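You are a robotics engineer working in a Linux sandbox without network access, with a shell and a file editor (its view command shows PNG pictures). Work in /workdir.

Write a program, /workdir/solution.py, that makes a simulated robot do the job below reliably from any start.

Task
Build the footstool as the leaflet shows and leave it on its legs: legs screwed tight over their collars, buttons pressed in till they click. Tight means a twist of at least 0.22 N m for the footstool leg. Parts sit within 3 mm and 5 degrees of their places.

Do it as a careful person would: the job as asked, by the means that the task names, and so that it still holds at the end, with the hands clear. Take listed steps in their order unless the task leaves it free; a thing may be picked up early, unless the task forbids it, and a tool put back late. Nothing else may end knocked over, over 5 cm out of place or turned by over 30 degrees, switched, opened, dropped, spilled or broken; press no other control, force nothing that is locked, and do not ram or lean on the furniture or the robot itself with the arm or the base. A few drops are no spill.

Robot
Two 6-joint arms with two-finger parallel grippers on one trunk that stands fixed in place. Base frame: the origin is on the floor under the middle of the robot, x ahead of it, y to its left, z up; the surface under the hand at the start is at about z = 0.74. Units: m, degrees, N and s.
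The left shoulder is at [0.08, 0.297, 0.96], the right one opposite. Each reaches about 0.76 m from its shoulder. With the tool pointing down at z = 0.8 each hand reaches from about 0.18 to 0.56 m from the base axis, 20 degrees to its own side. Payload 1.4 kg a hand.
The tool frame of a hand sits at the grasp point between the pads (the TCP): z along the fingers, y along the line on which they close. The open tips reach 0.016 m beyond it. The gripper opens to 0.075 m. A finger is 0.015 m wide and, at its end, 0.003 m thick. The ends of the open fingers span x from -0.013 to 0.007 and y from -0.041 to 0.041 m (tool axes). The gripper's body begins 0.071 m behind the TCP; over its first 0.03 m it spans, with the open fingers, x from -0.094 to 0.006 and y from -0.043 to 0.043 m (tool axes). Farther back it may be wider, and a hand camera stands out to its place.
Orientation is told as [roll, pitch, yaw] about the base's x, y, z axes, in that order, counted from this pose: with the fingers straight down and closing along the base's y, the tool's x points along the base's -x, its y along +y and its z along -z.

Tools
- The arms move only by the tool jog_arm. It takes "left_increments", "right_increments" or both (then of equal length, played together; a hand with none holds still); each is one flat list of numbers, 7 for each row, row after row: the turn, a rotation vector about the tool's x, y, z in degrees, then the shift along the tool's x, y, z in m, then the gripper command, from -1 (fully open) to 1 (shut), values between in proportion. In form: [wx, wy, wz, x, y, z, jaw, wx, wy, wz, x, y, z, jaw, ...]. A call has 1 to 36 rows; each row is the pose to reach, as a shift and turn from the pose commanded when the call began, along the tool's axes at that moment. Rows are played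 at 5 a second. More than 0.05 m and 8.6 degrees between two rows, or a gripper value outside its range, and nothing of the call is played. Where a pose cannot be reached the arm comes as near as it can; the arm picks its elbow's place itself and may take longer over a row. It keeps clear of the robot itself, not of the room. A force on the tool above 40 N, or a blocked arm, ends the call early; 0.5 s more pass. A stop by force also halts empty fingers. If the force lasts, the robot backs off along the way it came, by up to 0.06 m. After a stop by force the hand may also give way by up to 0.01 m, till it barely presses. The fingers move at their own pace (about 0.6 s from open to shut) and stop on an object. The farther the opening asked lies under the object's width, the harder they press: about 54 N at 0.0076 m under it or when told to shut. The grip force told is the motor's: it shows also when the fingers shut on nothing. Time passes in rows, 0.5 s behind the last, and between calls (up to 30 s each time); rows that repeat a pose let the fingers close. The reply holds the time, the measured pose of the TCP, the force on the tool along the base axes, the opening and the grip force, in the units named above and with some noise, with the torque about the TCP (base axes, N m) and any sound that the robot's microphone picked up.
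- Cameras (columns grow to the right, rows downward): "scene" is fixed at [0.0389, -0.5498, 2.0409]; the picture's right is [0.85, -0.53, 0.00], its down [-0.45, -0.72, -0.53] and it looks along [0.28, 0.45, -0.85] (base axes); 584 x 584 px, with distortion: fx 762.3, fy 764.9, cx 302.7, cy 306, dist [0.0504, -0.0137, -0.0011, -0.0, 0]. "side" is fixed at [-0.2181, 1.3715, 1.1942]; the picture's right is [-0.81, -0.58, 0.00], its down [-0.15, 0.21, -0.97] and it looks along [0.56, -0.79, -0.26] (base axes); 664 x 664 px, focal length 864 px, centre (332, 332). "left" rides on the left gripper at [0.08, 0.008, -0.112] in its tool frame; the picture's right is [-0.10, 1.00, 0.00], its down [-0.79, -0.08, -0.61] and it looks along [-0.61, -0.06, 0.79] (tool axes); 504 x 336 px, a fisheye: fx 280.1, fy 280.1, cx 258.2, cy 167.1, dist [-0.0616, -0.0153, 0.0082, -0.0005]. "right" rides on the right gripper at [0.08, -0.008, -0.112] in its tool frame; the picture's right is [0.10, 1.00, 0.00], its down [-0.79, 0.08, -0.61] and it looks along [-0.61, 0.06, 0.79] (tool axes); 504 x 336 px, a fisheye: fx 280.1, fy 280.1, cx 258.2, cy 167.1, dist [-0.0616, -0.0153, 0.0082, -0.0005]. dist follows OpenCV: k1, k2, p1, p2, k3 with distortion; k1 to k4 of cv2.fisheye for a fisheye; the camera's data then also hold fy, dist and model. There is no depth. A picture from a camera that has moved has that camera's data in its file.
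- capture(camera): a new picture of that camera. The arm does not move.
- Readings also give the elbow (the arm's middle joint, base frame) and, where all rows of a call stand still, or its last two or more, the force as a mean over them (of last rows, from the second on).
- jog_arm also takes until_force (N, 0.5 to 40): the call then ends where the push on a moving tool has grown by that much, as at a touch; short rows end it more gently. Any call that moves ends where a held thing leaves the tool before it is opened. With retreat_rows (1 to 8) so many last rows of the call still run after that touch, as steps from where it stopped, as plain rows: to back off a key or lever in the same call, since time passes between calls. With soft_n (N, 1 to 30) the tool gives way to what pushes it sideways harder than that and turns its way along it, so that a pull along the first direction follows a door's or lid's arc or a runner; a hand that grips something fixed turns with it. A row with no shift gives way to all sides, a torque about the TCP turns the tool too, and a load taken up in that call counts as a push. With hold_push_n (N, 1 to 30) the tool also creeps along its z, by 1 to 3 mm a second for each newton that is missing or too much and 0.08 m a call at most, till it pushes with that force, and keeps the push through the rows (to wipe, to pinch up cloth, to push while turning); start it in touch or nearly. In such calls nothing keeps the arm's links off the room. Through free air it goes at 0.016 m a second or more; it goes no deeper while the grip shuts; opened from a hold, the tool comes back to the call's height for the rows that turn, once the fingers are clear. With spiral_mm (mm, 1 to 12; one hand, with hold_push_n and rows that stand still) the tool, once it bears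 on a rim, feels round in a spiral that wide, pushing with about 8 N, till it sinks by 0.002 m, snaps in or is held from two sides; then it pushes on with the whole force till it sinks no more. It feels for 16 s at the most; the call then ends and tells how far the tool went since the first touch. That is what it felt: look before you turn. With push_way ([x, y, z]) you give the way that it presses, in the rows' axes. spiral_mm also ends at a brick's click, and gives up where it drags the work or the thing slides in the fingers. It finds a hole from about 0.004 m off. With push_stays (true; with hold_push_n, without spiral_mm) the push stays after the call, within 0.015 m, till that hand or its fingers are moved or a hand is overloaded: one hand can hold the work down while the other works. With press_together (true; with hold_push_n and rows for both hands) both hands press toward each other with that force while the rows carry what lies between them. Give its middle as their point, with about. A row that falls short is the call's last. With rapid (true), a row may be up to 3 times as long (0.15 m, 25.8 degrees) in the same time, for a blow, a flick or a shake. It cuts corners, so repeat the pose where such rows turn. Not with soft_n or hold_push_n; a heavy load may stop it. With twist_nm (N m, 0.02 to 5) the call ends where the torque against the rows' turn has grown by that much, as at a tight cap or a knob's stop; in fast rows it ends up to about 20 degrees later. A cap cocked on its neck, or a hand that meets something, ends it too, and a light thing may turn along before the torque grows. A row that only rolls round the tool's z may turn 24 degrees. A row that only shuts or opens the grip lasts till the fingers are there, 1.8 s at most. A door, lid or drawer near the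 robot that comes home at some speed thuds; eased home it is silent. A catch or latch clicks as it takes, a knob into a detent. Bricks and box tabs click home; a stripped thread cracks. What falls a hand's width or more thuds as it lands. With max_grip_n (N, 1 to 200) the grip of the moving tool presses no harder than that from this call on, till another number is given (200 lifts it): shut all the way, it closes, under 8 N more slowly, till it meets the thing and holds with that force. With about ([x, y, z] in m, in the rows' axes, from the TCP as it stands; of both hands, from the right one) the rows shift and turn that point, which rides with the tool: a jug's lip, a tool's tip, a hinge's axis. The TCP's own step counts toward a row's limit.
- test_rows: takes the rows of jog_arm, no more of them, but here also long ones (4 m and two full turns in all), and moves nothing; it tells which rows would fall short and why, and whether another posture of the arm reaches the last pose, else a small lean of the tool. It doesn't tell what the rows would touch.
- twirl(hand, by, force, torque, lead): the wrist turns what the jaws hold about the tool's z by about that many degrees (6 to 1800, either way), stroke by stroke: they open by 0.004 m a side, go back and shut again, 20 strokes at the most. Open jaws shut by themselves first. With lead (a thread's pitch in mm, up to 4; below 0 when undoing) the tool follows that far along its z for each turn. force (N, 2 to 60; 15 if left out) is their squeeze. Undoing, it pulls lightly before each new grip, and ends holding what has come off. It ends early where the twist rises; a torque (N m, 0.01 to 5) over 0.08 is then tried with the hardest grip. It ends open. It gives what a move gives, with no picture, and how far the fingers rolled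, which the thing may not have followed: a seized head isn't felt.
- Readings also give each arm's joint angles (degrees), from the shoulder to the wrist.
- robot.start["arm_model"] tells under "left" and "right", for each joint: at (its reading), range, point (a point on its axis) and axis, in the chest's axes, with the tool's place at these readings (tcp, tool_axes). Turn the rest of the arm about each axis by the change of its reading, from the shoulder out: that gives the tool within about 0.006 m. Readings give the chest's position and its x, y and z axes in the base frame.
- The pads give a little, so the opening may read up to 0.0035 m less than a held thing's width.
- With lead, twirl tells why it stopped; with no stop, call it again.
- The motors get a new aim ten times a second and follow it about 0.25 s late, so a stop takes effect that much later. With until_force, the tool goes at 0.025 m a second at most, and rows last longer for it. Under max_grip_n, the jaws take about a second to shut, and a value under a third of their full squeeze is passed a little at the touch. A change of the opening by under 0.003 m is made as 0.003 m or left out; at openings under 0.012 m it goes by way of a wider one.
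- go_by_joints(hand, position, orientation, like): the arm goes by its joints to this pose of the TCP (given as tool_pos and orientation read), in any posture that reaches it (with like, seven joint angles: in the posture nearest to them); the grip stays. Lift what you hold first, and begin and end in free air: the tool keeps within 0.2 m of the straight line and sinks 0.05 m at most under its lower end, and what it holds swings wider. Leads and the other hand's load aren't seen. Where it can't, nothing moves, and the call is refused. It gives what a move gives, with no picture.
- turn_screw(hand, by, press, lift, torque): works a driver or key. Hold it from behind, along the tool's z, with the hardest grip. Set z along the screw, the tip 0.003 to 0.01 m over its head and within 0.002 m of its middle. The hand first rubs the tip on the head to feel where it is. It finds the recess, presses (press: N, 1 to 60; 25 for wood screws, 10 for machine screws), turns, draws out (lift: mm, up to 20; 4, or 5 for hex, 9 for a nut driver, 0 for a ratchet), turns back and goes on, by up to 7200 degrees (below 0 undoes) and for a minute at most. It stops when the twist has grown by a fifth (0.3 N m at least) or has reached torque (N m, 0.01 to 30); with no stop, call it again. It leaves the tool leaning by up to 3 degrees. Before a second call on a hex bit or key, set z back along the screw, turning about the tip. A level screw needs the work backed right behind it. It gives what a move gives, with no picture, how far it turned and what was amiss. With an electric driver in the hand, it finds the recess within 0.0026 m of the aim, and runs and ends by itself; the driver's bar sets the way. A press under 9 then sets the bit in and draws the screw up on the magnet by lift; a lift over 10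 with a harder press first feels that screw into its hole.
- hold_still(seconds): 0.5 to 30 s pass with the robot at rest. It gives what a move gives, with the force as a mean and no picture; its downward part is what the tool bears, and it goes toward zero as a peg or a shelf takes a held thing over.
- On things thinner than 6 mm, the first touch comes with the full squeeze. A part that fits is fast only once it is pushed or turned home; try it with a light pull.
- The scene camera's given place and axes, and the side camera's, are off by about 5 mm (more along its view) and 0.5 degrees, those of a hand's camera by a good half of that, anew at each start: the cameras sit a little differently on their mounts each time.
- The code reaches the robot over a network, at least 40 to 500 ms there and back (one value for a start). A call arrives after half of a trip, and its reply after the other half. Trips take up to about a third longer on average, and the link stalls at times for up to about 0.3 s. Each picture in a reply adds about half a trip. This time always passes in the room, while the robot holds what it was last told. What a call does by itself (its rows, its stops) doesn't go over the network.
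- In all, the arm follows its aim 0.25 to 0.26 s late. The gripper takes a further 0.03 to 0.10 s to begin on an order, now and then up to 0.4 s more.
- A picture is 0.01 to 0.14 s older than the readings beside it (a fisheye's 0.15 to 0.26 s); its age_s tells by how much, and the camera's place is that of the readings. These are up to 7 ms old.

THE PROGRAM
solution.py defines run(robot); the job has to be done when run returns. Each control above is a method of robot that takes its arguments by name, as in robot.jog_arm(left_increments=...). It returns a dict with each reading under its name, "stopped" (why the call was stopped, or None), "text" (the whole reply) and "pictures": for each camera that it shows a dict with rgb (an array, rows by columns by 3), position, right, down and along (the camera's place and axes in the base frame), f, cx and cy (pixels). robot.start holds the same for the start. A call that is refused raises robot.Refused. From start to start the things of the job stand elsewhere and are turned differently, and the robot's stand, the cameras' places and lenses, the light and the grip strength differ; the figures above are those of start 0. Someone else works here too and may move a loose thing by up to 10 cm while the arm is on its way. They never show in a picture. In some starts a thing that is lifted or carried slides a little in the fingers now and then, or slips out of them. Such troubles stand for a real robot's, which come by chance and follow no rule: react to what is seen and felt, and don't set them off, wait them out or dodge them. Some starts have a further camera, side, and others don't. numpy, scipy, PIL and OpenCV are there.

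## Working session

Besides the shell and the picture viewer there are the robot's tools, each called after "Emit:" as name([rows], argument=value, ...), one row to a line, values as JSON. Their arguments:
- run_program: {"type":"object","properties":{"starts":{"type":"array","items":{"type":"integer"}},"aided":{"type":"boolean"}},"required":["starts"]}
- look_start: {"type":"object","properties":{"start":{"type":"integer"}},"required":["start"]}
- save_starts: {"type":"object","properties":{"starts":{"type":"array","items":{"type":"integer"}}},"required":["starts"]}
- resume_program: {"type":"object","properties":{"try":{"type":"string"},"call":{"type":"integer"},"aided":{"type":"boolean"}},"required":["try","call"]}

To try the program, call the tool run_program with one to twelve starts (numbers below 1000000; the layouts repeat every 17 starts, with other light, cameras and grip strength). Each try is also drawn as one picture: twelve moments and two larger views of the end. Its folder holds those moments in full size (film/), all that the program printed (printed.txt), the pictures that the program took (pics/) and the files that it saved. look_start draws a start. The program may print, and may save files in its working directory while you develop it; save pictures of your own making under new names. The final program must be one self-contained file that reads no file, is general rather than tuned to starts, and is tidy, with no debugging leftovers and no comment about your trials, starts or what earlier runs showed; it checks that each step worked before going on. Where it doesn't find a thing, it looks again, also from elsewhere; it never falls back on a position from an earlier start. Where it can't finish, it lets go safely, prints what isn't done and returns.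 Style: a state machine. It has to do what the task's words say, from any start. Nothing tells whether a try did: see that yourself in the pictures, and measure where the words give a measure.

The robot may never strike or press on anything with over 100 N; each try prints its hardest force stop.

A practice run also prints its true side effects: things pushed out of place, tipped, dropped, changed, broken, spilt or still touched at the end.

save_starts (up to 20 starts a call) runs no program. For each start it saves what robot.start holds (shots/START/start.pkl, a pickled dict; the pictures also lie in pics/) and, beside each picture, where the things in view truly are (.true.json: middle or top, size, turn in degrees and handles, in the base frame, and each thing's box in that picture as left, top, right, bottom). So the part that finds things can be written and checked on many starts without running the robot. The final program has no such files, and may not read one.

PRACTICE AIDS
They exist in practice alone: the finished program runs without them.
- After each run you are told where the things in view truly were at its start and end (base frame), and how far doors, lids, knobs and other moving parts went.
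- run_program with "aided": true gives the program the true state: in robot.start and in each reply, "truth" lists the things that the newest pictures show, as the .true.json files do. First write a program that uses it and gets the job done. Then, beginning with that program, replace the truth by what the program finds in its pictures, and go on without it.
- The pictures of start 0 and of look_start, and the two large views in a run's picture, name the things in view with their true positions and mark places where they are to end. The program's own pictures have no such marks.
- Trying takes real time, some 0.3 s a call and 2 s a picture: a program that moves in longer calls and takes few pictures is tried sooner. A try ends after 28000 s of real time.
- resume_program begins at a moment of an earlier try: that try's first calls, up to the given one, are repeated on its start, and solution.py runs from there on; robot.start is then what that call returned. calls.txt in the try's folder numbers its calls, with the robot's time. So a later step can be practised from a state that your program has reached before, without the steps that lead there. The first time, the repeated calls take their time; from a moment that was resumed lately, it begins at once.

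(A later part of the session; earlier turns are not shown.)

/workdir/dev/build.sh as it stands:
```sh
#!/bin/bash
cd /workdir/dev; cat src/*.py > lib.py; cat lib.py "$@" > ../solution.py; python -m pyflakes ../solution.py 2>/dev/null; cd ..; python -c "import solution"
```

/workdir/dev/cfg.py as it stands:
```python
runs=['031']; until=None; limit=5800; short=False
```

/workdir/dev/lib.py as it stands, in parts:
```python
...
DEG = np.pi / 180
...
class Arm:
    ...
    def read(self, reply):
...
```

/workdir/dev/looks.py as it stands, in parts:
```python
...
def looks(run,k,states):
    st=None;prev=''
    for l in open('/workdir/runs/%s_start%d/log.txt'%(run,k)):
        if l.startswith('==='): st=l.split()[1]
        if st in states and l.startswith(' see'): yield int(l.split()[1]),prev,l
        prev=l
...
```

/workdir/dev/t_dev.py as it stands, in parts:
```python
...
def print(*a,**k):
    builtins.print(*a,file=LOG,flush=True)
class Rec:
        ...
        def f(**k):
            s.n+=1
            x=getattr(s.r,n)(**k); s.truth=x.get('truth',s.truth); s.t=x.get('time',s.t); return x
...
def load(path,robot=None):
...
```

```bash
cd /workdir/dev; cat src/35_search.py src/30_world.py
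```

```text
# ---------------------------------------------------------------- finding things

CELL = 0.003
CHART = grid(0.08 + CELL * np.arange(312), -0.75 + CELL * np.arange(600), [TABLE]).reshape(312, 600, 3)
ASKEW = np.r_[[4 * MM] * 3, [12 * DEG] * 3]


class Lie:
    """A way for a part to lie on the table or on another, with the levels at which its cross-sections are looked for."""

    def __init__(self, shape, tilt, height, levels, headings=(0,), spread=RESTING, axis=1, on=None):
        self.shape, self.tilt, self.levels, self.spread = shape, tilt, levels, spread
        self.on = on or (COLLAR if shape is BUTTON else None)
        self.poses = pose(height * Z, rz(np.array(headings) * DEG) @ turn(axis, tilt * DEG))

    def stencil(self, T, level):
        """Weights that are high where a colour fills the cross-section and not what surrounds it."""
        half = int((self.shape.radius + 0.012) / CELL)
        steps = CELL * np.arange(-half, half + 1)
        inside = self.shape.distance(carry(inv(T), grid(steps, steps, [level]))) < -0.5 * MM
        inside = np.uint8(inside.reshape(len(steps), -1))
        around = cv2.dilate(inside, disc(9)) - cv2.dilate(inside, disc(3))
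        return np.float32(inside / inside.sum() - around / around.sum())


HALF_TURN, FULL_TURN = np.arange(0, 180, 5), np.arange(0, 360, 8)
TOPPLED = Lie(BUTTON, 45, 0.0135, [0.0135], np.arange(0, 360, 45), RESTING * [1, 1, 3, 12, 12, 6])
UPTURNED = Lie(BUTTON, 180, 0.004, [0.004], spread=RESTING * [1, 1, 3, 30, 30, 1])
FALLEN = Lie(LEG, 93.3, 0.0162, [0.016], FULL_TURN, RESTING * [1, 1, 2, 4, 4, 2])
FLAT = Lie(SLAT, 0, 0.0055, [0.008], HALF_TURN)
LIES = (Lie(FRAME, 180, FRAME_HALF, [0.02], HALF_TURN),
        Lie(STOOL, 0, 0.1505, [0.158], HALF_TURN),
        Lie(STOOL, 180, FRAME_HALF, [0.02, 0.1], HALF_TURN),
        Lie(STOOL, 86.1, 0.1006, [0.02, 0.1, 0.175], FULL_TURN, axis=0),
        Lie(STOOL, 86.1, 0.1405, [0.02, 0.14, 0.255], FULL_TURN),
        Lie(FOOTSTOOL, 0, 0.1855, [0.2], HALF_TURN),
        Lie(PAD, 0, 0.0325, [0.045], HALF_TURN),
        Lie(RACK, 0, 0.009, [0.014], HALF_TURN),
        FLAT,
        Lie(LEG, 0, 0.065, [0.012, 0.06, 0.12]),
        FALLEN,
        Lie(COLLAR, 0, 0.004, [0.006]),
        Lie(BUTTON, 0, 0.018, [0.018]),
        Lie(BUTTON, 0, 0.026, [0.026]),
        TOPPLED,
        Lie(BUTTON, 90, 0.013, [0.013], np.arange(0, 360, 30), RESTING * [1, 1, 3, 12, 12, 5]),
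        UPTURNED,
        Lie(BUTTON, 0, 0.024, [0.024], spread=ASKEW))
# After a fall a part may also lie on another or lean against it.
ODD_LIES = (Lie(SLAT, 0, 0.0605, [0.063], HALF_TURN, RESTING * [1, 1, 8, 12, 12, 1], on=PAD),
            Lie(PAD, 0, 0.192, [0.205], HALF_TURN, ASKEW * [1, 1, 1, 0.3, 0.3, 0.3], on=STOOL),
            Lie(SLAT, 0, 0.168, [0.17], HALF_TURN, ASKEW / 2),
            *(Lie(SLAT, tilt, height, [height], FULL_TURN, ASKEW, axis=0) for tilt, height in ((12, 0.022), (30, 0.045))),
            *(Lie(LEG, tilt, height, [height], FULL_TURN, ASKEW)
              for tilt, height in ((77, 0.034), (110, 0.034), (93.3, 0.04), (60, 0.05), (127, 0.049))),
            Lie(COLLAR, 0, 0.029, [0.031], spread=ASKEW, on=FRAME),
            Lie(COLLAR, 0, 0.018, [0.02], spread=ASKEW, on=RACK),
            Lie(BUTTON, 45, 0.0315, [0.0315], np.arange(0, 360, 45), ASKEW, on=RACK))


def prism(outline, low, high, up=Z):
    """A body that rises from the convex hull of points on the table."""
    corners = cv2.convexHull(np.float32(outline[:, :2]))
    corners = np.pad(cv2.approxPolyDP(corners, 0.004, True)[:, 0], ((0, 0), (0, 1)))
    normals, corners = cross(np.roll(corners, -1, 0) - corners, up), corners + low * Z
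    return Solid(np.vstack([corners, corners + (high - low) * up]), np.vstack([normals, Z, -Z]))


def obstacle(solid):
    return Shape("obstacle", None, [solid], [np.zeros((0, 10))]), np.eye(4)


class Search:
    """Finds things by laying pictures over one another, as if seen from above."""

    def __init__(self, world, views, lies=LIES):
        self.world, self.views, self.lies = world, views, lies

    def spread_out(self, level):
        """For each view, the pixels of the chart's cells at a level, and how well it sees them."""
        coarse = cv2.resize(CHART, None, fx=0.25, fy=0.25) + level * Z
        for view in self.views:
            data = np.dstack([view.project(coarse), norm(coarse - view.pose[:3, 3])])
            data = cv2.resize(np.float32(data), None, fx=4, fy=4)
            pixels, distance = data[..., :2], data[..., 2]
            yield view, pixels, view.free(pixels) * (distance < 0.65) * (0.3 / distance) ** 2

    def covered(self, view, but):
        """The pixels that known parts account for."""
        mask = np.zeros_like(view.gripper)
        for part in set(self.world.parts) - set(but):
            for solid in part.shape.solids:
                corners = carry(part.pose, solid.corners)
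                pixels = view.project((corners + corners[:, None]).reshape(-1, 3) / 2 if len(corners) < 9 else corners)
                if view.inside(pixels, -80).any():
                    cv2.fillConvexPoly(mask, cv2.convexHull(np.int32(pixels.round())), 1)
        return cv2.dilate(mask, disc(5))

    def layer(self, colour, level, covered):
        total, weights = 0.02, 0.1
        for view, pixels, weight in self.spread_out(level):
            weight = weight * (sample(covered[view], pixels, cv2.INTER_NEAREST) == 0)
            total = total + weight * (view.shows("warm", pixels) + view.shows(colour, pixels)) / 2
            weights = weights + weight
        return np.float32(total / weights)

    def bare_table(self):
        votes = sum((weight > 0) * view.shows("table", pixels) for view, pixels, weight in self.spread_out(0))
        bare = cv2.morphologyEx(np.uint8(votes > 0.9), cv2.MORPH_OPEN, disc(5))
        _, labels, stats, _ = cv2.connectedComponentsWithStats(bare)
        return bare, labels == 1 + stats[1:, cv2.CC_STAT_AREA].argmax()

    def find_table(self):
        self.world.table = prism(CHART[self.bare_table()[1]], 0, 2)

    def find_fixtures(self):
        """What else covers a good piece of the table is the leaflet, which leans back. It is kept clear of."""
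        cells = CHART.reshape(-1, 3)
        unknown = (self.bare_table()[0].ravel() == 0) & (self.world.table.distance(cells) < 0)
        for shape, T in self.world.bodies():
            unknown[unknown] = shape.distance(carry(inv(T), cells[unknown])) > 0.02
        unknown = cv2.morphologyEx(np.uint8(unknown.reshape(CHART.shape[:2])), cv2.MORPH_OPEN, np.ones((19, 19)))
        count, labels = cv2.connectedComponents(unknown)
        for label in range(1, count):
            solid = prism(CHART[labels == label], TABLE, TABLE + 0.3, Z + 0.3 * X)
            if all(solid.distance(part.place) > 0 for part in self.world.parts):
                self.world.fixtures.append(obstacle(solid))

    def confirm(self, shape, T, spread):
        """Fit a part that is thought to lie here to the views that show it best. Gives its match and pose."""
        others = self.world.bodies()
        ranks = []
        for view in self.views:
            distance = norm(T[:3, 3] - view.pose[:3, 3])
            if distance < 0.6 + shape.radius and view.inside(view.project(T[:3, 3]), -1000 * shape.radius):
                share = Trace(view, shape, T, others).share
                ranks += [(share / distance, view)] * int(share > 0.3)
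        P, own, matches = np.diag(spread ** 2), np.diag(np.repeat([1.0 * MM, 0.3 * DEG], 3) ** 2), []
        for _, view in sorted(ranks, key=lambda rank: -rank[0])[:4]:
            trace = Trace(view, shape, T, others)
            if trace.fit(P + own):
                H = trace.rows
                S = H @ (P + own) @ H.T + np.eye(6)
                gain = np.linalg.solve(S, H @ P).T
                T, P = moved(T, gain @ trace.misfit), P - gain @ H @ P
                trace.match -= 0.005 * trace.misfit @ np.linalg.solve(S, trace.misfit)
            matches.append(trace.match)
        return (sum(matches) + 0.15) / (len(matches) + 0.3) * (len(matches) > 1 or spread[2] < MM), T

    def is_free(self, shape, T, overlap=np.inf):
        """Whether a part could be here: on the table or on another part, and not within something else."""
        bodies, skin = self.world.bodies() + self.world.fixtures, carry(T, shape.skin)
        borne = skin[:, 2].min() < TABLE + 0.03 or room_around(skin[None], np.zeros(1), self.world.bodies())[0] < 0.012
        return borne and self.world.table.distance(T[:3, 3]) < 0 and all(
            other.distance(carry(inv(at), T[:3, 3])) > (7 * MM if other is shape else -MM)
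            and other.distance(carry(inv(at) @ T, shape.solids[0].corners)).min() > -overlap for other, at in bodies)

    def spots(self, lie):
        """The poses in which a part may lie this way, by the colours alone, a few for each spot."""
        shape, covered = lie.shape, {view: self.covered(view, self.world.of(lie.on)) for view in self.views}
        layers = [self.layer(shape.colour, level, covered) for level in lie.levels]
        merit, which = np.zeros(CHART.shape[:2]), np.zeros(CHART.shape[:2], int)
        for i, T in enumerate([pose(lie.poses[0, :3, 3])] if shape is BUTTON else lie.poses):
            fill = np.mean([cv2.filter2D(layer, -1, lie.stencil(T, level))
                            for layer, level in zip(layers, lie.levels)], 0)
            merit, which = np.maximum(merit, fill), np.where(fill > merit, i, which)
        for _ in range(self.world.missing(shape) + 8):
            cell = np.unravel_index(merit.argmax(), merit.shape)
            if merit[cell] > 0.22:
                yield shifted(lie.poses if shape is BUTTON else lie.poses[[which[cell]]], CHART[cell])
            cv2.circle(merit, (int(cell[1]), int(cell[0])), int(min(0.03, shape.radius) / CELL), 0, -1)

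    def find(self, *shapes, least):
        """Enter the parts of these shapes that are missing from the world and show in the views."""
        found, fits = [], []

        def take(match, lie, T):
            if match > least and self.world.missing(lie.shape) and self.is_free(lie.shape, T, 2.5 * MM + lie.spread[2]):
                print("  find", lie.shape.name, "tilt %d" % (lean(T) / DEG), T[:3, 3] / MM, "match %.2f" % match)  # DEV
                found.append(self.world.add(lie.shape, T, lie.spread))

        for shape in shapes:
            for lie in (lie for lie in self.lies if lie.shape is shape and self.world.missing(shape)):
                for guesses in self.spots(lie):
                    if self.world.missing(shape) and self.is_free(shape, guesses[0]):
                        match, T = max((self.confirm(shape, T, lie.spread) for T in guesses), key=lambda fit: fit[0])
                        fits.append((match - 0.04 * (lie.spread is not RESTING), lie, T))
                        if fits[-1][0] > 0.85:
                            take(*fits.pop())
        for fit in sorted(fits, key=lambda fit: -fit[0]):
            take(*fit)
        return found

    def find_all(self, least=0.68):
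        return [part for shapes in ((FRAME, STOOL, FOOTSTOOL, PAD, RACK), (LEG, SLAT), (BUTTON, COLLAR),
                                   (LEG, COLLAR, BUTTON))
                for part in self.find(*shapes, least=least)]


# ---------------------------------------------------------------- what is known of the table

# The kinds of things, in the order in which a picture is searched for them, and how many there are at first.
KIT = {FRAME: 1, STOOL: 0, FOOTSTOOL: 0, RACK: 1, SLAT: 2, PAD: 1, LEG: 4, BUTTON: 8, COLLAR: 4}
RESTING = np.r_[4 * MM, 4 * MM, 0.25 * MM, 0.12 * DEG, 0.12 * DEG, 3 * DEG]
SEATED = np.r_[[0.6 * MM] * 3, [0.6 * DEG] * 3]
SKEWED = np.r_[5 * MM, 2 * MM, 5 * MM, [10 * DEG] * 3]
END_FOR_END = rz(np.array([0, np.pi]))


class World:
    """The parts, where they are believed to be, and how sure that is."""

    def __init__(self, arms):
        self.arms, self.parts, self.belief = arms, [], Belief()
        self.table, self.kit, self.stranded = None, dict(KIT), []
        self.fixtures = [(PLATFORM, np.eye(4))]

    def enter(self, errors):
        """Start an arm's estimate: amid its room, the fingertips lie near where they are read."""
        self.belief.forget(errors, errors.spread)
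        middle = np.array([0.42, 0.26 * SIDE[errors.side], 0.88])
        posture = inverse(errors.side, pose(middle)), np.zeros(6)
        H = self.belief.effects([(errors, errors.hand_effects(middle, *posture)[:3])])
        self.belief.update(H / (2 * MM), (middle - errors.hand(*posture)[:3, 3]) / (2 * MM))

    def add(self, shape, T, spread=RESTING):
        """Enter a part. If it is one that was lost from sight, what it bore comes back with it."""
        part = Part(shape, T)
        self.parts.append(part)
        self.belief.forget(part, spread)
        for rider in [rider for rider in self.stranded if rider.bearer.shape is shape]:
            part.local = T @ pose(R=END_FOR_END[int(T[:3, 0] @ rider.bearer.pose[:3, 0] < 0)])
            rider.bearer = part
            self.stranded.remove(rider)
            self.parts.append(rider)
            self.belief.forget(rider, SEATED)
        return part

    def remove(self, gone):
        self.parts = [part for part in self.parts if part not in gone]
        self.belief.drop(gone)

    def lose(self, part):
        part.local, part.bearer = part.pose, None
        self.stranded += self.family(part)
        self.remove([part] + self.family(part))

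    def unite(self, part, shape):
        """From now on a part and all that it is joined to count as one, of this shape."""
        pieces = [part.bearer or part] + self.family(part.bearer or part)
        for piece in pieces:
            self.kit[piece.shape] -= 1
        self.put(part, None, part.pose, np.minimum(RESTING, 2 * SEATED))
        self.remove(set(pieces) - {part})
        part.shape = shape
        self.kit[shape] += 1

    def doubt(self, part, spread):
        """The part may have shifted and turned by this much: along the base's axes, or a hand's and about its nip."""
        held = part.bearer in self.arms
        A = lever(part.local[:3, 3] - NIP) if held else np.kron(np.eye(2), part.base()[:3, :3].T)
        self.belief.blur(part, A @ np.diag(spread ** 2) @ A.T)

    def of(self, shape):
        return [part for part in self.parts if part.shape is shape]

    def missing(self, shape):
        return self.kit[shape] - sum(part.shape is shape for part in self.parts + self.stranded)

    def fitted(self, shape):
        return [part for part in self.of(shape) if isinstance(part.bearer, Part)]

    def open_seats(self, shape):
        return [seat for seat in SEATS[shape]
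                if all(norm(part.local[:3, 3] - seat[:3, 3]) > 0.02 for part in self.fitted(shape))]

    def bodies(self, *but):
        return [(part.shape, part.pose) for part in self.parts if part not in but]

    def family(self, item):
        """The parts that a hand or a part bears, and those that they bear."""
        borne = [part for part in self.parts if part.bearer is item]
        return borne + [more for part in borne for more in self.family(part)]

    def put(self, part, bearer, T, spread):
        """From now on the part is at this pose, give or take, and goes along with its bearer."""
        part.bearer = bearer
        part.local = inv(part.base()) @ T
        self.belief.forget(part, np.zeros(6))
        self.doubt(part, spread)

    def effects(self, item, point):
        """How the values of the belief move a part or a hand, as a twist about a point."""
        if item is None:
            return []
        if isinstance(item, Arm):
            return [(item.errors, item.errors.hand_effects(point, item.q, item.slack, item.load_torques()))]
        own = lever(point - item.place) @ np.kron(np.eye(2), item.base()[:3, :3])
        return [(item, own)] + self.effects(item.bearer, point)

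    def seen_from(self, view, part):
        own = (view.arm.errors, -lever(part.place - view.pose[:3, 3]) @ view.effects)
        return self.belief.effects([own] + self.effects(part, part.place))

    def observe(self, view):
        """Correct the belief by a picture, and note in the view which parts it shows and which it should."""
        self.belief.enter_posture(view)
        view.traces = {}  # DEV
        for part in sorted(self.parts, key=lambda part: (part.bearer in self.arms, list(KIT).index(part.shape))):
            self.match(view, part)

    def find_again(self, view, part, guesses, spread, least=0.7):
        """Look for a part at each of these poses, give or take. Tells whether it is at one of them."""
        others, best = self.bodies(part, *self.family(part)) + self.fixtures, None
        for T in guesses:
            trace = Trace(view, part.shape, T, others)
            if trace.share > 0.3 and trace.fit(np.diag(spread ** 2)) and trace.match > (best.match if best else least):
                best = trace
        if best:
            self.put(part, part.bearer, moved(best.start, best.twist), spread)
        return bool(best) and self.match(view, part)

    def covers_hole(self, view, button):
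        """Whether the picture shows that the hole under a button is covered."""
        pad = button.bearer
        off, covered = eyelet(view, pad.pose, np.r_[button.local[:2, 3], PAD_HALF]) if pad in view.seen else (None, False)
        if covered:
            button.misses, view.seen[button] = 0, 1.0
        elif off is not None:
            button.misses += 1
            view.missed.add(button)
        return covered

    def find_seated(self, view):
        """Enter missing buttons where the picture shows holes covered that were thought empty."""
        for stool in view.seen.keys() & self.of(FOOTSTOOL):
            for seat in self.open_seats(BUTTON):
                if self.missing(BUTTON) and eyelet(view, stool.pose, np.r_[seat[:2, 3], PAD_HALF])[1]:
                    self.put(self.add(BUTTON, seat), stool, stool.pose @ seat, SEATED)

    def match(self, view, part):
        """Correct the belief by one part's outline, if the picture shows it about where it is expected."""
        view.locate()
        distance = norm(part.place - view.pose[:3, 3]) - part.shape.radius
        if distance > 0.55:
            return False
        if part.shape is BUTTON and isinstance(part.bearer, Part):
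            return self.covers_hole(view, part)
        large = part.shape.radius > 0.1
        trace = Trace(view, part.shape, part.pose, self.bodies(part) + self.fixtures)
        if trace.contour.sum() < 8 or trace.share < 0.3 and not large:
            return False
        H, P = self.seen_from(view, part), self.belief.P.copy()
        fits = trace.fit(2 * H @ P @ H.T)
        if trace.match < 0.85 and part.bearer in self.arms and part.shape in (PAD, SLAT):
            self.doubt(part, SKEWED)
            other = Trace(view, part.shape, part.pose, trace.others)
            if other.fit(2 * H @ self.belief.P @ H.T, from_afar=True) and other.match > max(trace.match + 0.05, 0.75):
                trace, fits, P = other, True, self.belief.P
            self.belief.P = P
        view.traces[part] = trace  # DEV
        trace.ok = False  # DEV
        if fits:
            S = trace.rows @ H @ P @ H.T @ trace.rows.T + np.eye(6)
            trace.surprise = trace.misfit @ np.linalg.solve(S, trace.misfit)
            if trace.surprise < 60:
                self.belief.update(trace.rows @ H, trace.misfit)
                view.locate()
                part.misses = 0
                view.seen[part] = trace.match
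                view.missed.discard(part)
                trace.ok = True  # DEV
                return True
        view.missed.add(part)
        part.misses += bool(trace.share > (0.3 if large else 0.7) and distance < 0.36 and trace.bare > 0.4)
        return False
```

```bash
cd /workdir/dev; cat src/70_turn.py src/75_pad.py
```

```text
# ---------------------------------------------------------------- moving the frame and turning it over

ON_ITS_SIDE = 86.1 * DEG


def stretch(T, points, side="left"):
    """How far an arm has to reach for these points of a part, for each pose of it."""
    places = points @ np.swapaxes(T[..., :3, :3], -1, -2) + T[..., None, :3, 3]
    return norm((places - ROOT[side])[..., :2])


class Siting:
    """Finds where to set the frame or the stool down next, and how to hold it on the way."""

    def __init__(self, handler, part):
        self.handler, self.world, self.part = handler, handler.world, part
        self.grasps = GRASPS[part.shape]
        self.start, self.pad_holds = handler.holds(part, part.pose), None
        self.top_only, self.edge_only, self.bottom_only = (
            dict.fromkeys(handler.arms, np.where(GRASPS[STOOL].all.back[:, :1] @ side > 0.5, 0, np.inf))
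            for side in (Z, Y, -Z))

    def stands(self, roll):
        """Free poses on the table with this roll, and a cost for how crowded and hard to reach each is."""
        cells, steps = CHART[::4, ::4], 4 * CELL * np.arange(-22, 23)
        taken = np.float64(self.world.table.distance(cells) > 0)
        for shape, T in self.world.bodies(self.part, *self.world.family(self.part)) + self.world.fixtures:
            under = prism(carry(T, shape.corners), 0, 2).distance(cells) < 6 * MM
            taken += under * max(1, 40 / (1 + under.sum()))
        poses, costs = [], []
        for R in rz(np.arange(0, 360 if roll % np.pi else 180, 7.5) * DEG) @ rx(roll):
            corners = self.part.shape.corners @ R.T
            apart = prism(corners, -1, 1).distance(grid(steps, steps, [0])).reshape(len(steps), -1)
            cost = cv2.filter2D(taken, -1, 100.0 * (apart < 0.012) + 0.01 * ramp(apart, 0.06, 0.015))[::2, ::2]
            poses.append(pose(cells[::2, ::2][cost < 3] - corners[:, 2].min() * Z, R))
            costs.append(cost[cost < 3])
        poses, costs = np.vstack(poses), np.concatenate(costs)
        costs += self.reach_costs(poses, self.grasps, self.start, "put")
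        return poses[np.isfinite(costs)], costs[np.isfinite(costs)]

    def grasp_costs(self, arm, poses, grasps, rows, aim):
        """What each way to hold a part costs at each of these poses of one roll, by the joints' limits alone."""
        costs = np.full((len(rows), len(poses)), np.inf)
        for row, turn in np.ndindex(grasps.all.open.shape[:2]):
            grasp = grasps.all.pick((row, turn))
            if len(poses) and np.isfinite(rows[row]) and (poses[0] @ grasp.open)[2, 3] > poses[0, 2, 3] - 0.04:
                stages = ([poses @ (inv(poses[0]) @ T) for T in hands] for hands in grasps.stages(grasp, poses[0], aim))
                costs[row] = np.minimum(costs[row], grasps.strain(arm, grasp, *stages))
        return costs + (rows + grasps.costs / 2)[:, None]

    def reach_costs(self, poses, grasps, start, aim):
        """For each of these poses, what the best grasp costs there and at the start."""
        return np.min([self.grasp_costs(arm, poses, grasps, costs.min(1), aim) for arm, costs in start.items()], (0, 1))

    def eventual_holds(self):
        """For each arm, what each way to hold the part costs, if need be after setting it down elsewhere."""
        poses, costs = self.stands(0.0)
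        some, detour = np.argsort(costs)[:3000:6], np.full(len(self.grasps.costs), 7.0)
        later = {arm: self.grasp_costs(arm, poses[some], self.grasps, detour, "taken") + costs[some] for arm in self.start}
        return {arm: np.hstack([self.start[arm], later[arm]]).min(1, keepdims=True) for arm in self.start}

    def choose(self, poses, costs, outlook, count):
        """Weigh so many unlike poses, the likeliest first. Gives the best move for which there is a way."""
        moves = []
        for _ in range(4 * count):
            if len(moves) < count and np.isfinite(costs).any():
                T = poses[costs.argmin()]
                move = self.handler.link(self.part, self.start, self.handler.holds(self.part, T, "put", self.start))
                if np.isfinite(move.cost):
                    move = move._replace(cost=move.cost + costs.min() / 2 + outlook(T), stop=T)
                moves += [move] * bool(np.isfinite(move.cost))
                costs[norm((poses - T) @ [0.2, 0, 0, 1]) + norm((poses - T) @ [-0.2, 0, 0, 1]) < 0.06] = np.inf
        self.moves = moves  # DEV
        return next(filter(self.has_way, sorted(moves, key=lambda move: move.cost)[:8]), Move(np.inf))

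    def has_way(self, move):
        grasps, space = self.grasps, Space(self.world, move.arm, [self.part], alone=True)
        space.load = carry(inv(move.grasp.shut), self.part.shape.skin)
        space.burden = grasps.weight, carry(inv(move.grasp.shut), grasps.centre)
        turned = move.grasp.at(grasps.turns)
        last = turned.pick(grasps.cramped(space, turned, move.stop, "put").argmin())
        ends = grasps.stages(move.grasp, self.part.pose, "taken")[1][1], grasps.stages(last, move.stop, "put")[1][1]
        try:
            space.route(*move.arm.reach(np.array(ends)), move.width)
        except Trouble:
            return False
        return True

    def for_screwing(self):
        """A move of the bare frame to where its bolts and, later, a rail are within easy reach, if that is worth it."""
        def strain(poses):
            out = stretch(poses, BOLTS)
            later = np.max([self.reach_costs(poses @ pose(R=rz(by)), GRASPS[STOOL], self.bottom_only, "taken")
                            for by in both(8 * DEG)], 0)
            return np.sum(1.5 * ramp(out, 0.44, 0.6) + 2 * ramp(out, 0.3, 0.2), -1) + np.minimum(later, 8)

        poses, costs = self.stands(np.pi)
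        move = self.choose(poses, costs + strain(poses), lambda T: strain(T[None])[0], 5)
        gain = move.cost < np.inf and strain(self.part.pose[None]) - strain(move.stop[None])
        return move if gain > 0.65 else None

    def on_its_side(self):
        """A move that lays the stool on its side, so that a hand gets at the edge of its upper rail."""
        def by_the_edge(T):
            return 2 * least(self.handler.holds(self.part, T, among=self.edge_only))

        poses, costs = self.stands(ON_ITS_SIDE)
        move = self.choose(poses, costs + self.reach_costs(poses, self.grasps, self.edge_only, "taken"), by_the_edge, 40)
        return move if np.isfinite(move.cost) else None

    def on_its_legs(self, pad, anyhow=False):
        """A move that stands the stool where the rest of the job is easiest, if that is worth it or asked for anyhow."""
        def outlook(T):
            return min(self.rest_of_job(T), np.inf if upright else 12 + least(self.handler.holds(self.part, T, among=self.top_only)))

        upright = lean(self.part.pose) < 3 * DEG
        self.pad_holds = Siting(self.handler, pad).eventual_holds()
        as_it_is = self.rest_of_job(self.part.pose) if upright and not anyhow else np.inf
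        if as_it_is < 7:
            return None
        poses, costs = self.stands(0.0)
        padding = self.reach_costs(poses @ shifted(SEATS[PAD][0], 0.024 * Z), GRASPS[PAD], self.pad_holds, "fitted")
        costs[anyhow & (np.abs(poses[:, :3, 0] @ self.part.pose[:3, 0]) > 0.98)] = np.inf
        move = self.choose(poses, costs + self.buttoning(poses) + np.minimum(padding, 20), outlook, 40)
        return move if move.cost < np.inf and (not upright or self.rest_of_job(move.stop) + 3 < as_it_is) else None

    def for_fitting(self, goal):
        """A move of the pad to where a hand can take it on to its seat, if that is better than going there directly."""
        def onward(T):
            return handler.link(self.part, handler.holds(self.part, T, among=end), end).cost

        handler = self.handler
        end = handler.fits(self.part, goal)
        direct = handler.link(self.part, self.start, end).cost
        if direct < 18:
            return None
        poses, costs = self.stands(0.0)
        move = self.choose(poses, costs + self.reach_costs(poses, self.grasps, end, "taken"), onward, 12)
        return move if move.cost < direct else None

    def buttoning(self, T):
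        """A cost for poses of the stool with far-off button holes, or with buttons close by its legs."""
        out = np.minimum(stretch(T, PAD.holes), stretch(T, PAD.holes, "right") + 0.03)
        buttons = np.array([button.pose[:, 3] for button in self.world.of(BUTTON)]).reshape(-1, 4)
        beside = (np.abs(inv(T) @ buttons.T)[..., :2, :] - [[0.15], [0.11]]).max(-2)
        return (np.sum(0.6 * ramp(out, 0.46, 0.6) + 5 * ramp(out, 0.6, 0.64) + ramp(out, 0.27, 0.2), -1)
                + np.sum(3 * ramp(beside, 0.1, 0.02) ** 2, -1))

    def rest_of_job(self, T):
        """What it costs to fit the remaining parts with the stool at this pose."""
        handler, total = self.handler, self.buttoning(T)
        now, self.part.local = self.part.local, T
        self.detail = [total]  # DEV
        for slat in [slat for slat in self.world.of(SLAT) if slat.bearer is None]:
            start = handler.holds(slat, slat.pose)
            total += np.mean([min(handler.link(slat, start, end).cost, min(least(start), 8) + min(least(end), 30) + RELAY_COST)
                              for end in (handler.fits(slat, T @ seat) for seat in SEATS[SLAT])])
            self.detail.append(total)  # DEV
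        for pad in self.world.of(PAD):
            end = handler.fits(pad, T @ SEATS[PAD][0])
            directly = handler.link(pad, handler.holds(pad, pad.pose, among=end), end).cost
            total += min(directly, max(least({arm: self.pad_holds[arm] + end[arm] for arm in end}) + 2, 16), 50)
            self.detail.append(total)  # DEV
        self.part.local = now
        return total


# ---------------------------------------------------------------- fitting the pad

def is_seated(pad, stool):
    """Whether the pad lies flat on the frame, as it does only with all its dowels in their holes."""
    off = pad.place - (stool.pose @ SEATS[PAD][0])[:3, 3]
    return off[2] < 2.5 * MM and norm(off) < 0.015 and lean(pad.pose) < 2.5 * DEG


class Padding:
    """Sets the held pad's dowels into the frame's holes, the one farthest from the hand first."""

    TILT = 2.3 * DEG

    def __init__(self, handler, arm, stool):
        self.handler, self.world, self.arm, self.pad, self.stool = handler, handler.world, arm, arm.held, stool
        lifted = handler.best_turn(arm, shifted(stool.pose @ SEATS[PAD][0], 0.024 * Z))
        self.seat = inv(stool.pose) @ shifted(lifted, -0.024 * Z)
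        tips = DOWELS + PAD.foot
        self.onlooker, self.dowel = None, tips[(tips @ arm.move.grasp.back).argmin()]

    @property
    def back(self):
        return self.arm.move.grasp.at(self.stool.pose @ self.seat).back

    def over_seat(self, height, tilt=TILT):
        """The hand's pose with the pad's far dowel this high over its seat, and the near side raised by a tilt."""
        T = shifted(self.stool.pose @ self.seat, height * Z)
        tip = carry(T, self.dowel)
        return pose(tip, rot(tilt * cross(self.back, Z))) @ shifted(T, -tip) @ inv(self.pad.local)

    def is_down(self, within):
        off = gap(self.stool.pose @ self.seat, self.pad.pose)
        print("pad", off / U6, self.arm.force, true_gap(self))  # DEV
        return off[2] < within and norm(off[:2]) < 4 * MM or is_seated(self.pad, self.stool)

    def watch(self):
        """The hand that holds the pad sees it only edge on; the other hand's camera has the last word."""
        if self.arm.held:
            self.handler.check_hold(self.arm, self.stool)
            self.is_down(0)  # DEV
            self.world.doubt(self.pad, SLID * [3, 0.5, 3, 0.2, 1.5, 0.2])
        return self.onlooker and self.handler.look(self.onlooker, self.pad, self.stool)

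    def hover(self):
        arm = self.arm
        for height in (0.022, 0.016):
            self.watch()
            self.is_down(0)  # DEV
            arm.settle(self.over_seat(height), MM, carry(self.pad.local, self.dowel), partly=True)

    def rub(self, width):
        """Bear on the far dowel and zigzag across its hole; once it is in, the pad turns about it."""
        arm, start, weight = self.arm, self.over_seat(2 * MM), GRASPS[PAD].weight
        arm.glide(start, 0.003, burden=0.75 * weight, free=False, partly=True)
        self.handler.rub(arm, start, unit(start[:3, 2] * [1, 1, 0]), width, lambda: self.is_down(7.5 * MM))
        arm.glide(self.over_seat(0.0, 0.5 * DEG), 0.003, burden=0.3 * weight, free=False, partly=True)
        self.world.doubt(self.stool, 2 * NUDGED)
        self.world.doubt(self.pad, 0.5 * SLID)

    def let_go(self):
        """Open the hand so that its lower finger stays where it is, and draw that out from under the pad."""
        arm, pad = self.arm, self.pad
        arm.held = None
        self.world.put(pad, None, self.stool.pose @ self.seat, 6 * SEATED)
        arm.glide(shifted(arm.pose, 6 * MM * Z), 0.003, jaw=arm.opening + 0.012, burden=np.zeros(3), free=False, partly=True)
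        arm.glide(shifted(arm.pose, 0.034 * self.back), 0.004, free=False, partly=True)
        arm.settle(shifted(pad.pose @ arm.move.grasp.entry, -2 * MM * Z), 8 * MM, partly=True)
        self.handler.rise(arm, 0.04)
        self.world.doubt(self.stool, 2 * NUDGED)
        if not (self.watch() and is_seated(pad, self.stool)):
            self.handler.inspect(pad, 0.15)
        self.is_down(0)  # DEV

    def run(self):
        arm = self.arm
        self.handler.travel(arm, self.over_seat(0.045))
        with suppress(Trouble):
            other, T = self.handler.vantage(self.stool.place + 0.03 * Z, 0.2, slant=50 * DEG)
            self.handler.travel(other, T, OPEN)
            self.onlooker = other
        for width in (4 * MM, 6 * MM, 5 * MM, 8 * MM):
            self.hover()
            self.rub(width)
            self.watch()
            if self.is_down(5.5 * MM):
                self.let_go()
                break
            arm.glide(self.over_seat(0.02), 0.004, burden=GRASPS[PAD].weight, partly=True)
        if arm.held or not is_seated(self.pad, self.stool):
            raise Trouble(f"the dowels of the {self.pad} do not go in")
```

```bash
cd /workdir/dev; cat t_dev.py | head -150; cat looks.py | head -80; cat from_state.py
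```

```text
# ---- DEV helpers
import pickle, time, glob, builtins, traceback
np.set_printoptions(precision=2,suppress=True,linewidth=190)
U6=np.repeat([MM,DEG],3)
LOG=open('log.txt','w')
def print(*a,**k):
    builtins.print(*a,file=LOG,flush=True)
class Rec:
    def __init__(s,r,n=0): s.r=r; s.n=n; s.start=r.start; s.Refused=r.Refused; s.truth=r.start.get('truth'); s.t=r.start.get('time',0)
    def __getattr__(s,n):
        def f(**k):
            s.n+=1
            x=getattr(s.r,n)(**k); s.truth=x.get('truth',s.truth); s.t=x.get('time',s.t); return x
        return f
def dump(obj,path):
    names={id(v):k for k,v in globals().items() if (isinstance(v,type) and v.__module__==__name__) or isinstance(v,(Shape,np.ndarray))}
    class P(pickle.Pickler):
        def persistent_id(s,o): return 'ROBOT' if isinstance(o,Rec) or getattr(o,'__name__','')=='Refused' else names.get(id(o))
    with open(path,'wb') as f: P(f,4).dump(obj)
class OldMove:
    def __new__(c,*a): return Move(*a) if len(a)==6 else Move(np.inf)
def load(path,robot=None):
    class U(pickle.Unpickler):
        def persistent_load(s,k): return robot if k=='ROBOT' else OldMove if k=='Move' else globals()[k]
    Part.turned=0.0; Part.presses=0
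    x=U(open(path,'rb')).load(); w=(x[0] if isinstance(x,tuple) else x).world
    w.kit={**KIT,**getattr(w,'kit',{})}; w.__dict__.setdefault('stranded',[])
    j=x[0] if isinstance(x,tuple) else x
    for k,v in dict(homes={},setbacks=0).items(): j.__dict__.setdefault(k,v)
    j.troubles=(Trouble,ValueError,robot.Refused if robot else FloatingPointError)
    return x
class Halt(Exception): pass
CFG=dict(until=None,limit=1e9)
def checkpoint(job,state):
    r=job.arms[0].robot; r.hold_still(seconds=.5); v=job.__dict__.pop('view',None)
    dump((job,state),'state_%d_%.1f.pkl'%(r.n,r.t)); job.view=v
    print('=== %s call %d t %.0f cpu %.0f'%(state,r.n,r.t,time.process_time()))
    CFG['last']=(state,r.n,r.t)
    if state==CFG['until'] or time.time()-CFG['t0']>CFG['limit']: raise Halt
def keep_view(job,a):
    v=job.view; s,c=v.smooth,v.colours; v.smooth=v.colours=None
    dump(job,'look%03d.pkl'%a.robot.n); v.smooth,v.colours=s,c
    return a.pose
def revive(path):
    job=load(path); v=job.view; v.traces={}; v.locate(); v.smooth=cv2.GaussianBlur(np.float32(v.rgb),(0,0),0.7)
    v.colours=colour_maps(np.log(v.smooth+4),np.median(v.arm.greys[-12:],0)); return job
def log_view(job,a,before):
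    v=job.view; n=a.robot.n
    print(' see',n,a.side[0],gap(before,a.pose)[:3]/MM,' '.join('%s%s:%.2f/%.0f'%('' if t.ok else '!',p.shape.name.split()[-1][:3],t.match,getattr(t,'surprise',-1)) for p,t in v.traces.items() if not t.ok or t.surprise>25 or p is a.held))
    z=2; im=cv2.resize(np.clip(v.rgb*min(2.2,200/np.percentile(v.rgb,97)),0,255).astype(np.uint8),None,fx=z,fy=z,interpolation=cv2.INTER_CUBIC)
    for p,t in v.traces.items():
        if len(t.points):
            for u in v.project(carry(p.pose,t.points)): cv2.circle(im,tuple(np.round(((u+.5)*z-.5)*16).astype(int)),10,(0,255,0) if t.ok else (255,0,0),-1,cv2.LINE_AA,4)
    cv2.imwrite('o%03d.jpg'%n,im[...,::-1],[cv2.IMWRITE_JPEG_QUALITY,90])
def true_of(robot,name):
    return [t for t in getattr(robot,'truth',None) or [] if name in t['name']]
def true_gap(s):
    a,b=true_of(s.arm.robot,'pad'),true_of(s.arm.robot,'frame')
    return 'true %s yaw %.0f tilt %s'%((np.array(a[0]['centre'])-b[0]['centre'])*1000,wrap(a[0]['yaw']-b[0]['yaw'],180),a[0].get('tilt')) if a and b else ''
def true_button(arm):
    p=true_of(arm.robot,'pad'); bs=[b for b in true_of(arm.robot,'button') if 'rack' not in b['name'] and norm(np.subtract(b['centre'],arm.pose[:3,3]))<.075]
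    if not p or not bs: return ''
    b=min(bs,key=lambda b:norm(np.subtract(b['centre'],arm.pose[:3,3]))); h=carry(pose(np.add(p[0]['centre'],.005*Z),rz(p[0]['yaw']*DEG)),PAD.holes); d=b['centre']-h
    return 'TRUE %s tilt %s'%(np.round(d[norm(d).argmin()]*1000),b['tilt'])
def shortcut():
    # no collars, one stroke a leg
    SEATS[COLLAR]=SEATS[COLLAR][:0]
    up=[shifted(s,-0.0038*Z) for s in SEATS[LEG]]
    STOOL.__init__('stool',FRAME,[(LEG,s) for s in up]); FOOTSTOOL.__init__('footstool',PAD,[(sh,inv(SEATS[PAD][0])@T) for sh,T in STOOL.pieces])
    old=Screwing.stroke
    def stroke(s):
        old(s); s.leg.fast=s.leg.turned>190*DEG
    Screwing.stroke=stroke
def begin(robot):
    CFG['t0']=time.time(); exec(open('/workdir/dev/cfg.py').read(),CFG)
    if CFG.get('short'): shortcut()
    if not robot.start.get('time'): return Job(Rec(robot)),'survey'
    F=[f for r in CFG['runs'] for f in glob.glob('/workdir/runs/%s*/state_*.pkl'%r)]
    F=[f for f in F if abs(float(f[:-4].split('_')[-1])-robot.start['time'])<3]
    def off(f): return abs(float(f[:-4].split('_')[-1])-robot.start['time'])*.001+sum(norm(np.subtract(a.reply[a.side+'_tool_pos'],robot.start[a.side+'_tool_pos'])) for a in load(f)[0].arms)
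    f=min(F,key=off); builtins.print('resumed',f,'%.4f'%off(f))
    return load(f,Rec(robot,int(f.split('_')[-2])))
def run(robot):
    job,state=begin(robot)
    try: globals().get('experiment',lambda j,s:j.run(s))(job,state)
    except Halt: pass
    except Exception: print(traceback.format_exc()); builtins.print(traceback.format_exc()[-600:])
    builtins.print('ended',CFG.get('last'),'t',job.arms[0].robot.t,'real %.0f cpu %.0f'%(time.time()-CFG['t0'],time.process_time()))
exec(open('/workdir/dev/jobs.py').read())
def looks(run,k,states):
    st=None;prev=''
    for l in open('/workdir/runs/%s_start%d/log.txt'%(run,k)):
        if l.startswith('==='): st=l.split()[1]
        if st in states and l.startswith(' see'): yield int(l.split()[1]),prev,l
        prev=l
def look_job(run,k,n): return revive('/workdir/runs/%s_start%d/look%03d.pkl'%(run,k,n))
# dry run from a saved state: from_state.py RUN UNTIL k:call...
import sys; args=sys.argv[1:]
exec(open('/workdir/dev/fake.py').read().split("if __name__")[0])
def checkpoint(job,state):
    CFG['n']+=1
    if state==args[1] or CFG['n']>12: raise Halt
for a in args[2:]:
    k,n=a.split(':'); builtins.print(a)
    j,st=load(glob.glob('/workdir/runs/%s_start%s/state_%s_*'%(args[0],k,n))[0]); CFG.update(t=0,ex=[],h=[],n=0,w=.03); OUT.clear()
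    for a in j.arms: a.robot=types.SimpleNamespace(Refused=FloatingPointError)
    try: j.run(st)
    except Halt: pass
    builtins.print('\n'.join(OUT))
```

```bash
cd /workdir/dev; bash build.sh t_dev.py 2>/dev/null || (cd /workdir; bash dev/build.sh t_dev.py); cat fake.py; cat tsearch.py tlook.py; cat > /tmp/sags.py <<'E'
exec(open('/workdir/dev/looks.py').read())
for k in (20,33,43,34,40):
    F=sorted(glob.glob('/workdir/runs/031_start%d/state_*'%k),key=lambda f:int(f.split('_')[-2]))
    S=np.array([[a.sag for a in load(f)[0].arms] for f in F])/DEG
    builtins.print(k,len(F),np.abs(S).max(0), np.percentile(np.abs(S).max((1,2)),[50,90]))
E
python /tmp/sags.py
```

```text
# kinematic dry run of the whole job
exec(open('/workdir/dev/jobs.py').read())
import types
OUT=[]
def print(*a,**k):
    if str(a[0]).split()[0] not in ('grip','grasp','nudge','feel','in','lowered','released','put','stroke','tighten','frame','lifted','seen','pad','bearing','rubbed','press','let'): OUT.append(' '.join(map(str,a)))
def checkpoint(job,state):
    if state!=CFG.get('st'): OUT.append('== %s cpu %.0f t %.0f'%(state,time.process_time()-CFG['c0'],CFG['t']))
    if state!=CFG.get('st') and state in ('turn_over','slats','pad','buttons'):
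        v=job.__dict__.pop('view',None); dump(job,'/workdir/dev/jobs/%d_%s.pkl'%(CFG['k'],state)); job.view=v
    CFG['st']=state
    CFG['n']=CFG.get('n',0)*(state==CFG.get('s0'))+1; CFG['s0']=state
    if state==CFG['until'] or CFG['n']>(5 if state=='turn_over' else 22): raise Halt
def follow(s,postures,rest=2,jaw=None,burden=None,free=True,**o):
    if burden is not None: s.burden=burden
    for _ in range(3): s.q=s.q+postures[-1]-s.posture
    if jaw is not None: s.opening=s.jaw=np.ravel(jaw)[-1]
    s.reply['stopped']=None; CFG['t']+=.2*(len(postures)+rest)+.8
def grip(s,o,**k): s.jaw=o; s.opening=o or CFG['w']; CFG['t']+=1.8
Arm.follow,Arm.grip=follow,grip; Arm.clicked=lambda s:True
def look(s,arm,*w): s.view=types.SimpleNamespace(seen=dict.fromkeys(s.world.parts,1),missed=set()); CFG['t']+=.5; return True
Scout.look=look
_pick=Handler.pick
def pick(s,m):
    CFG['w']=m.width
    if m.stop is not None: CFG['ex'].append((m.part.shape,m.stop,(0,0,255) if abs(m.stop[2,2])<.5 else (0,160,0) if m.stop[2,2]>0 else (255,0,255)))
    if m.part.shape is PAD: CFG['h'].append((m.part.pose@m.grasp.open,(255,0,0))); CFG['ex'].append((PAD,m.part.pose,(255,0,0)))
    _pick(s,m)
Handler.pick=pick
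def stroke(s): s.sweep(s.first); s.sweep(s.last); CFG['t']+=9.5*1500*DEG/(s.first-s.last); s.leg.fast=True
Screwing.stroke=stroke
def dry(k,until=None,prep=None,begin='clear_bench'):
    CFG['k']=k; j=job_of(k) if begin=='clear_bench' else load('/workdir/dev/jobs/%d_%s.pkl'%(k,begin)); OUT.clear(); CFG.update(until=until,c0=time.process_time(),t=0,ex=[],h=[],st=None)
    for a in j.arms: a.robot=types.SimpleNamespace(Refused=FloatingPointError); a.reply={a.side+'_grip_force':0}
    if prep: prep(j)
    j0=job_of(k) if begin=='clear_bench' else load('/workdir/dev/jobs/%d_%s.pkl'%(k,begin))
    try: j.run(begin)
    except Halt: pass
    CFG['until']=None; checkpoint(j,'end')
    return j,plan_view(j0,CFG['ex'],CFG['h'],z=260)
if __name__=='__main__':
    from multiprocessing import Pool
    def one(k):
        try: im=dry(k,os.environ.get('UNTIL'),None,os.environ.get('BEGIN','clear_bench'))[1]
        except Exception: OUT.append(traceback.format_exc()); im=plan_view(job_of(k),z=260)
        open('/tmp/dry%d.txt'%k,'w').write('\n'.join(OUT)+'\n'); return im
    ks=[int(a) for a in sys.argv[1:]] or range(17)
    with __import__('multiprocessing').get_context('fork').Pool(2) as p: sheet(p.map(one,ks,1),5)
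exec(open('/workdir/dev/looks.py').read())
run=sys.argv[1]; ims=[]
for s in sys.argv[2:]:
    k,n0=map(int,s.split(':'))
    N=sorted(int(f[-8:-4].strip('k')) for f in glob.glob('/workdir/runs/%s_start%d/look*.pkl'%(run,k))); N=[n for n in N if n>n0][:12]
    j=look_job(run,k,N[0]); views=[]; have=set(j.world.parts)
    for n in N:
        v=look_job(run,k,n).view; v.arm=[a for a in j.arms if a.side==v.arm.side][0]; views.append(v)
        if len(views)>1:
            t0=time.time(); Search(j.world,views[-5:],LIES+ODD_LIES).find_all(max(0.68,0.9-0.04*len(views))); print(s,n,'%.1fs'%(time.time()-t0),[sh.name for sh in KIT if j.world.missing(sh)])
            if not any(map(j.world.missing,KIT)): break
    for v in (views*2)[:3]:
        im=np.clip(v.rgb*min(2.2,200/np.percentile(v.rgb,97)),0,255).astype(np.uint8)
        for p in set(j.world.parts)-have:
            for u in v.project(carry(p.pose,Trace(v,p.shape,p.pose,[]).points)): cv2.circle(im,tuple(np.round(u).astype(int)),1,(0,255,0),-1)
        ims.append(im[...,::-1])
sheet(ims,3)
exec(open('/workdir/dev/looks.py').read())
def keep_view(j,a): return a.pose
def log_view(job,a,before):
    v=job.view; print(N,gap(before,a.pose)[:3]/MM,' '.join('%s%s:%.2f/%.0f'%('' if t.ok else '!',p.shape.name.split()[-1][:3],t.match,getattr(t,'surprise',-1)) for p,t in v.traces.items() if not t.ok or t.surprise>25 or p.bearer in job.arms))
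for N in sys.argv[2:]:
    k,n=map(int,N.split(':'))
    j=look_job(sys.argv[1],k,n); v=j.view; v.arm.look=lambda:v
    held=[x.held for x in j.arms if x.held]
    j.look(v.arm,*held)
    for p in held: print('   in hand',gap(inv(p.bearer.move.grasp.shut),p.local)/U6)
20 46 [[0.95 2.19 1.99 1.14 0.49 0.87]
 [0.62 0.66 0.64 0.85 0.8  0.38]] [0.65 0.85]
33 45 [[0.83 0.89 2.86 2.7  0.29 0.72]
 [0.61 0.6  1.35 0.85 0.44 0.77]] [1.21 1.61]
43 45 [[0.57 3.   3.   3.   1.07 1.08]
 [0.32 0.51 1.11 0.99 0.87 1.95]] [1.58 2.15]
34 44 [[0.22 0.48 0.34 0.35 0.2  0.45]
 [0.35 0.53 1.02 0.63 0.88 0.59]] [0.48 0.66]
40 52 [[0.64 0.81 0.7  0.72 0.58 0.47]
 [0.5  0.86 1.31 0.96 0.65 0.84]] [0.65 0.84]
```

```bash
cd /workdir/dev; cat > /tmp/sags.py <<'E'
exec(open('/workdir/dev/looks.py').read())
for k in (20,33,43):
    F=sorted(glob.glob('/workdir/runs/031_start%d/state_*'%k),key=lambda f:int(f.split('_')[-2]))
    for f in F:
        j,s=load(f); S=np.array([a.sag for a in j.arms])/DEG
        if np.abs(S).max()>1.5: builtins.print(k,f.split('_')[-2],s,S[0],S[1])
E
python /tmp/sags.py | awk 'NR<=60' | cut -c1-140
```

```text
20 1022 buttons [ 0.38 -1.49  1.7  -0.62 -0.04 -0.58] [ 0.    0.66 -0.32 -0.15 -0.08 -0.05]
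20 1055 buttons [ 0.34 -2.19  1.99 -0.85  0.09 -0.34] [ 0.    0.66 -0.32 -0.15 -0.08 -0.05]
33 883 pad [-0.56 -0.53 -0.87  1.61  0.1   0.23] [-0.37  0.12 -0.15  0.32  0.1   0.16]
33 884 buttons [-0.56 -0.53 -0.87  1.61  0.1   0.23] [-0.37  0.12 -0.15  0.32  0.1   0.16]
33 902 buttons [-0.56 -0.53 -0.87  1.61  0.1   0.23] [-0.09 -0.6   0.46 -0.25 -0.08  0.32]
33 953 buttons [-0.56 -0.53 -0.87  1.61  0.1   0.23] [ 0.01  0.01 -0.4   0.53 -0.24 -0.14]
33 1016 buttons [-0.56 -0.53 -0.87  1.61  0.1   0.23] [-0.25  0.11 -0.99  0.49  0.09 -0.11]
33 1026 buttons [-0.56 -0.53 -0.87  1.61  0.1   0.23] [ 0.22 -0.18 -0.45  0.12  0.05 -0.04]
33 1056 buttons [-0.56 -0.53 -0.87  1.61  0.1   0.23] [ 0.01  0.19 -0.35  0.06  0.09  0.19]
33 1093 buttons [-0.56 -0.53 -0.87  1.61  0.1   0.23] [-0.2  -0.11 -0.63  0.45  0.06  0.  ]
33 1251 buttons [ 0.23  0.89 -2.86  2.7  -0.13 -0.72] [ 0.13  0.02 -0.52  0.13  0.1  -0.5 ]
33 1261 buttons [-0.62  0.11 -2.01  1.85 -0.06  0.13] [-0.04 -0.21 -0.29 -0.03  0.15  0.21]
33 1292 buttons [-0.62  0.11 -2.01  1.85 -0.06  0.13] [-0.34 -0.3   0.38 -0.46  0.37  0.16]
43 579 legs [-0.44 -0.33 -2.03  0.84  0.3  -0.32] [ 0.04  0.28 -0.36 -0.01  0.18 -0.04]
43 635 legs [-0.44 -0.33 -2.03  0.84  0.3  -0.32] [ 0.05  0.09  0.02 -0.15  0.16  0.15]
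43 636 turn_over [-0.44 -0.33 -2.03  0.84  0.3  -0.32] [ 0.05  0.09  0.02 -0.15  0.16  0.15]
43 665 turn_over [-0.44 -0.33 -2.03  0.84  0.3  -0.32] [ 0.1   0.45  0.05 -0.5  -0.71  0.2 ]
43 695 turn_over [-0.44 -0.33 -2.03  0.84  0.3  -0.32] [-0.16  0.01  0.21  0.33 -0.11 -0.02]
43 696 slats [-0.44 -0.33 -2.03  0.84  0.3  -0.32] [-0.16  0.01  0.21  0.33 -0.11 -0.02]
43 730 slats [-0.44 -0.33 -2.03  0.84  0.3  -0.32] [ 0.08 -0.39 -0.02 -0.38 -0.03 -0.19]
43 757 slats [-0.44 -0.33 -2.03  0.84  0.3  -0.32] [-0.18  0.08 -0.28  0.02  0.24  0.1 ]
43 758 pad [-0.44 -0.33 -2.03  0.84  0.3  -0.32] [-0.18  0.08 -0.28  0.02  0.24  0.1 ]
43 803 pad [-0.03  0.52 -2.88  1.25 -0.17 -0.24] [ 0.14  0.07 -0.3   0.99 -0.77  1.95]
43 804 buttons [-0.03  0.52 -2.88  1.25 -0.17 -0.24] [ 0.14  0.07 -0.3   0.99 -0.77  1.95]
43 847 buttons [-0.21 -0.33 -2.03  1.26  0.1  -0.83] [-0.06  0.47 -1.11  0.67  0.06 -0.26]
43 856 buttons [-0.21 -0.33 -2.03  1.26  0.1  -0.83] [ 0.03 -0.04 -0.53  0.12 -0.01  0.12]
43 890 buttons [-0.21 -0.33 -2.03  1.26  0.1  -0.83] [ 0.03  0.19 -0.54  0.11  0.16 -0.15]
43 899 buttons [-0.21 -0.33 -2.03  1.26  0.1  -0.83] [ 0.17  0.16 -0.7   0.18  0.1  -0.13]
43 989 buttons [ 0.36 -0.66 -1.61  0.86  0.4  -1.08] [-0.06  0.43 -0.51 -0.1   0.07  0.15]
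43 1032 buttons [-0.35  3.   -3.    3.   -1.07 -0.12] [-0.06  0.43 -0.51 -0.1   0.07  0.15]
43 1069 buttons [-0.52  2.15 -2.15  2.15 -0.22 -0.47] [ 0.22 -0.03 -0.54 -0.04 -0.23  0.08]
43 1101 buttons [-0.52  2.15 -2.15  2.15 -0.22 -0.47] [ 0.32  0.24 -0.88  0.41  0.02 -0.1 ]
43 1133 buttons [-0.52  2.15 -2.15  2.15 -0.22 -0.47] [ 0.19  0.51 -0.75  0.41 -0.23  0.01]
43 1142 buttons [-0.52  2.15 -2.15  2.15 -0.22 -0.47] [-0.05 -0.19 -0.44  0.01 -0.12  0.03]
43 1157 buttons [ 0.27  0.45 -2.07  0.61  0.07 -0.93] [ 0.25  0.29 -0.56  0.06 -0.87 -0.01]
43 1238 buttons [-0.57 -0.29 -1.58  1.12  0.58 -0.21] [ 0.06  0.21 -0.59  0.11 -0.21  0.18]
43 1247 buttons [-0.57 -0.29 -1.58  1.12  0.58 -0.21] [-0.03  0.11 -0.71  0.42 -0.08 -0.21]
```

```bash
cd /workdir/dev; timeout 500 python tlook.py 031 40:1276 46:1531; timeout 400 python tsearch.py 031 40:1266 46:1515 39:1946 2>&1 | tail -30
```

```text
40:1276 [ 0.3  -0.05 -0.  ] !but:0.00/-1
46:1531 [ 0.04 -0.11 -0.41] !but:0.00/-1
  find button tilt 178 [ 241.51 -556.43  744.15] match 0.89
40:1266 1273 0.6s []
46:1515 1522 1.5s ['button']
46:1515 1525 2.5s ['button']
46:1515 1528 3.2s ['button']
  find button tilt 90 [ 428.16 -330.1   753.68] match 0.76
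46:1515 1531 3.6s []
  find button tilt 44 [304.59 315.78 752.88] match 0.87
39:1946 1956 0.3s []
```

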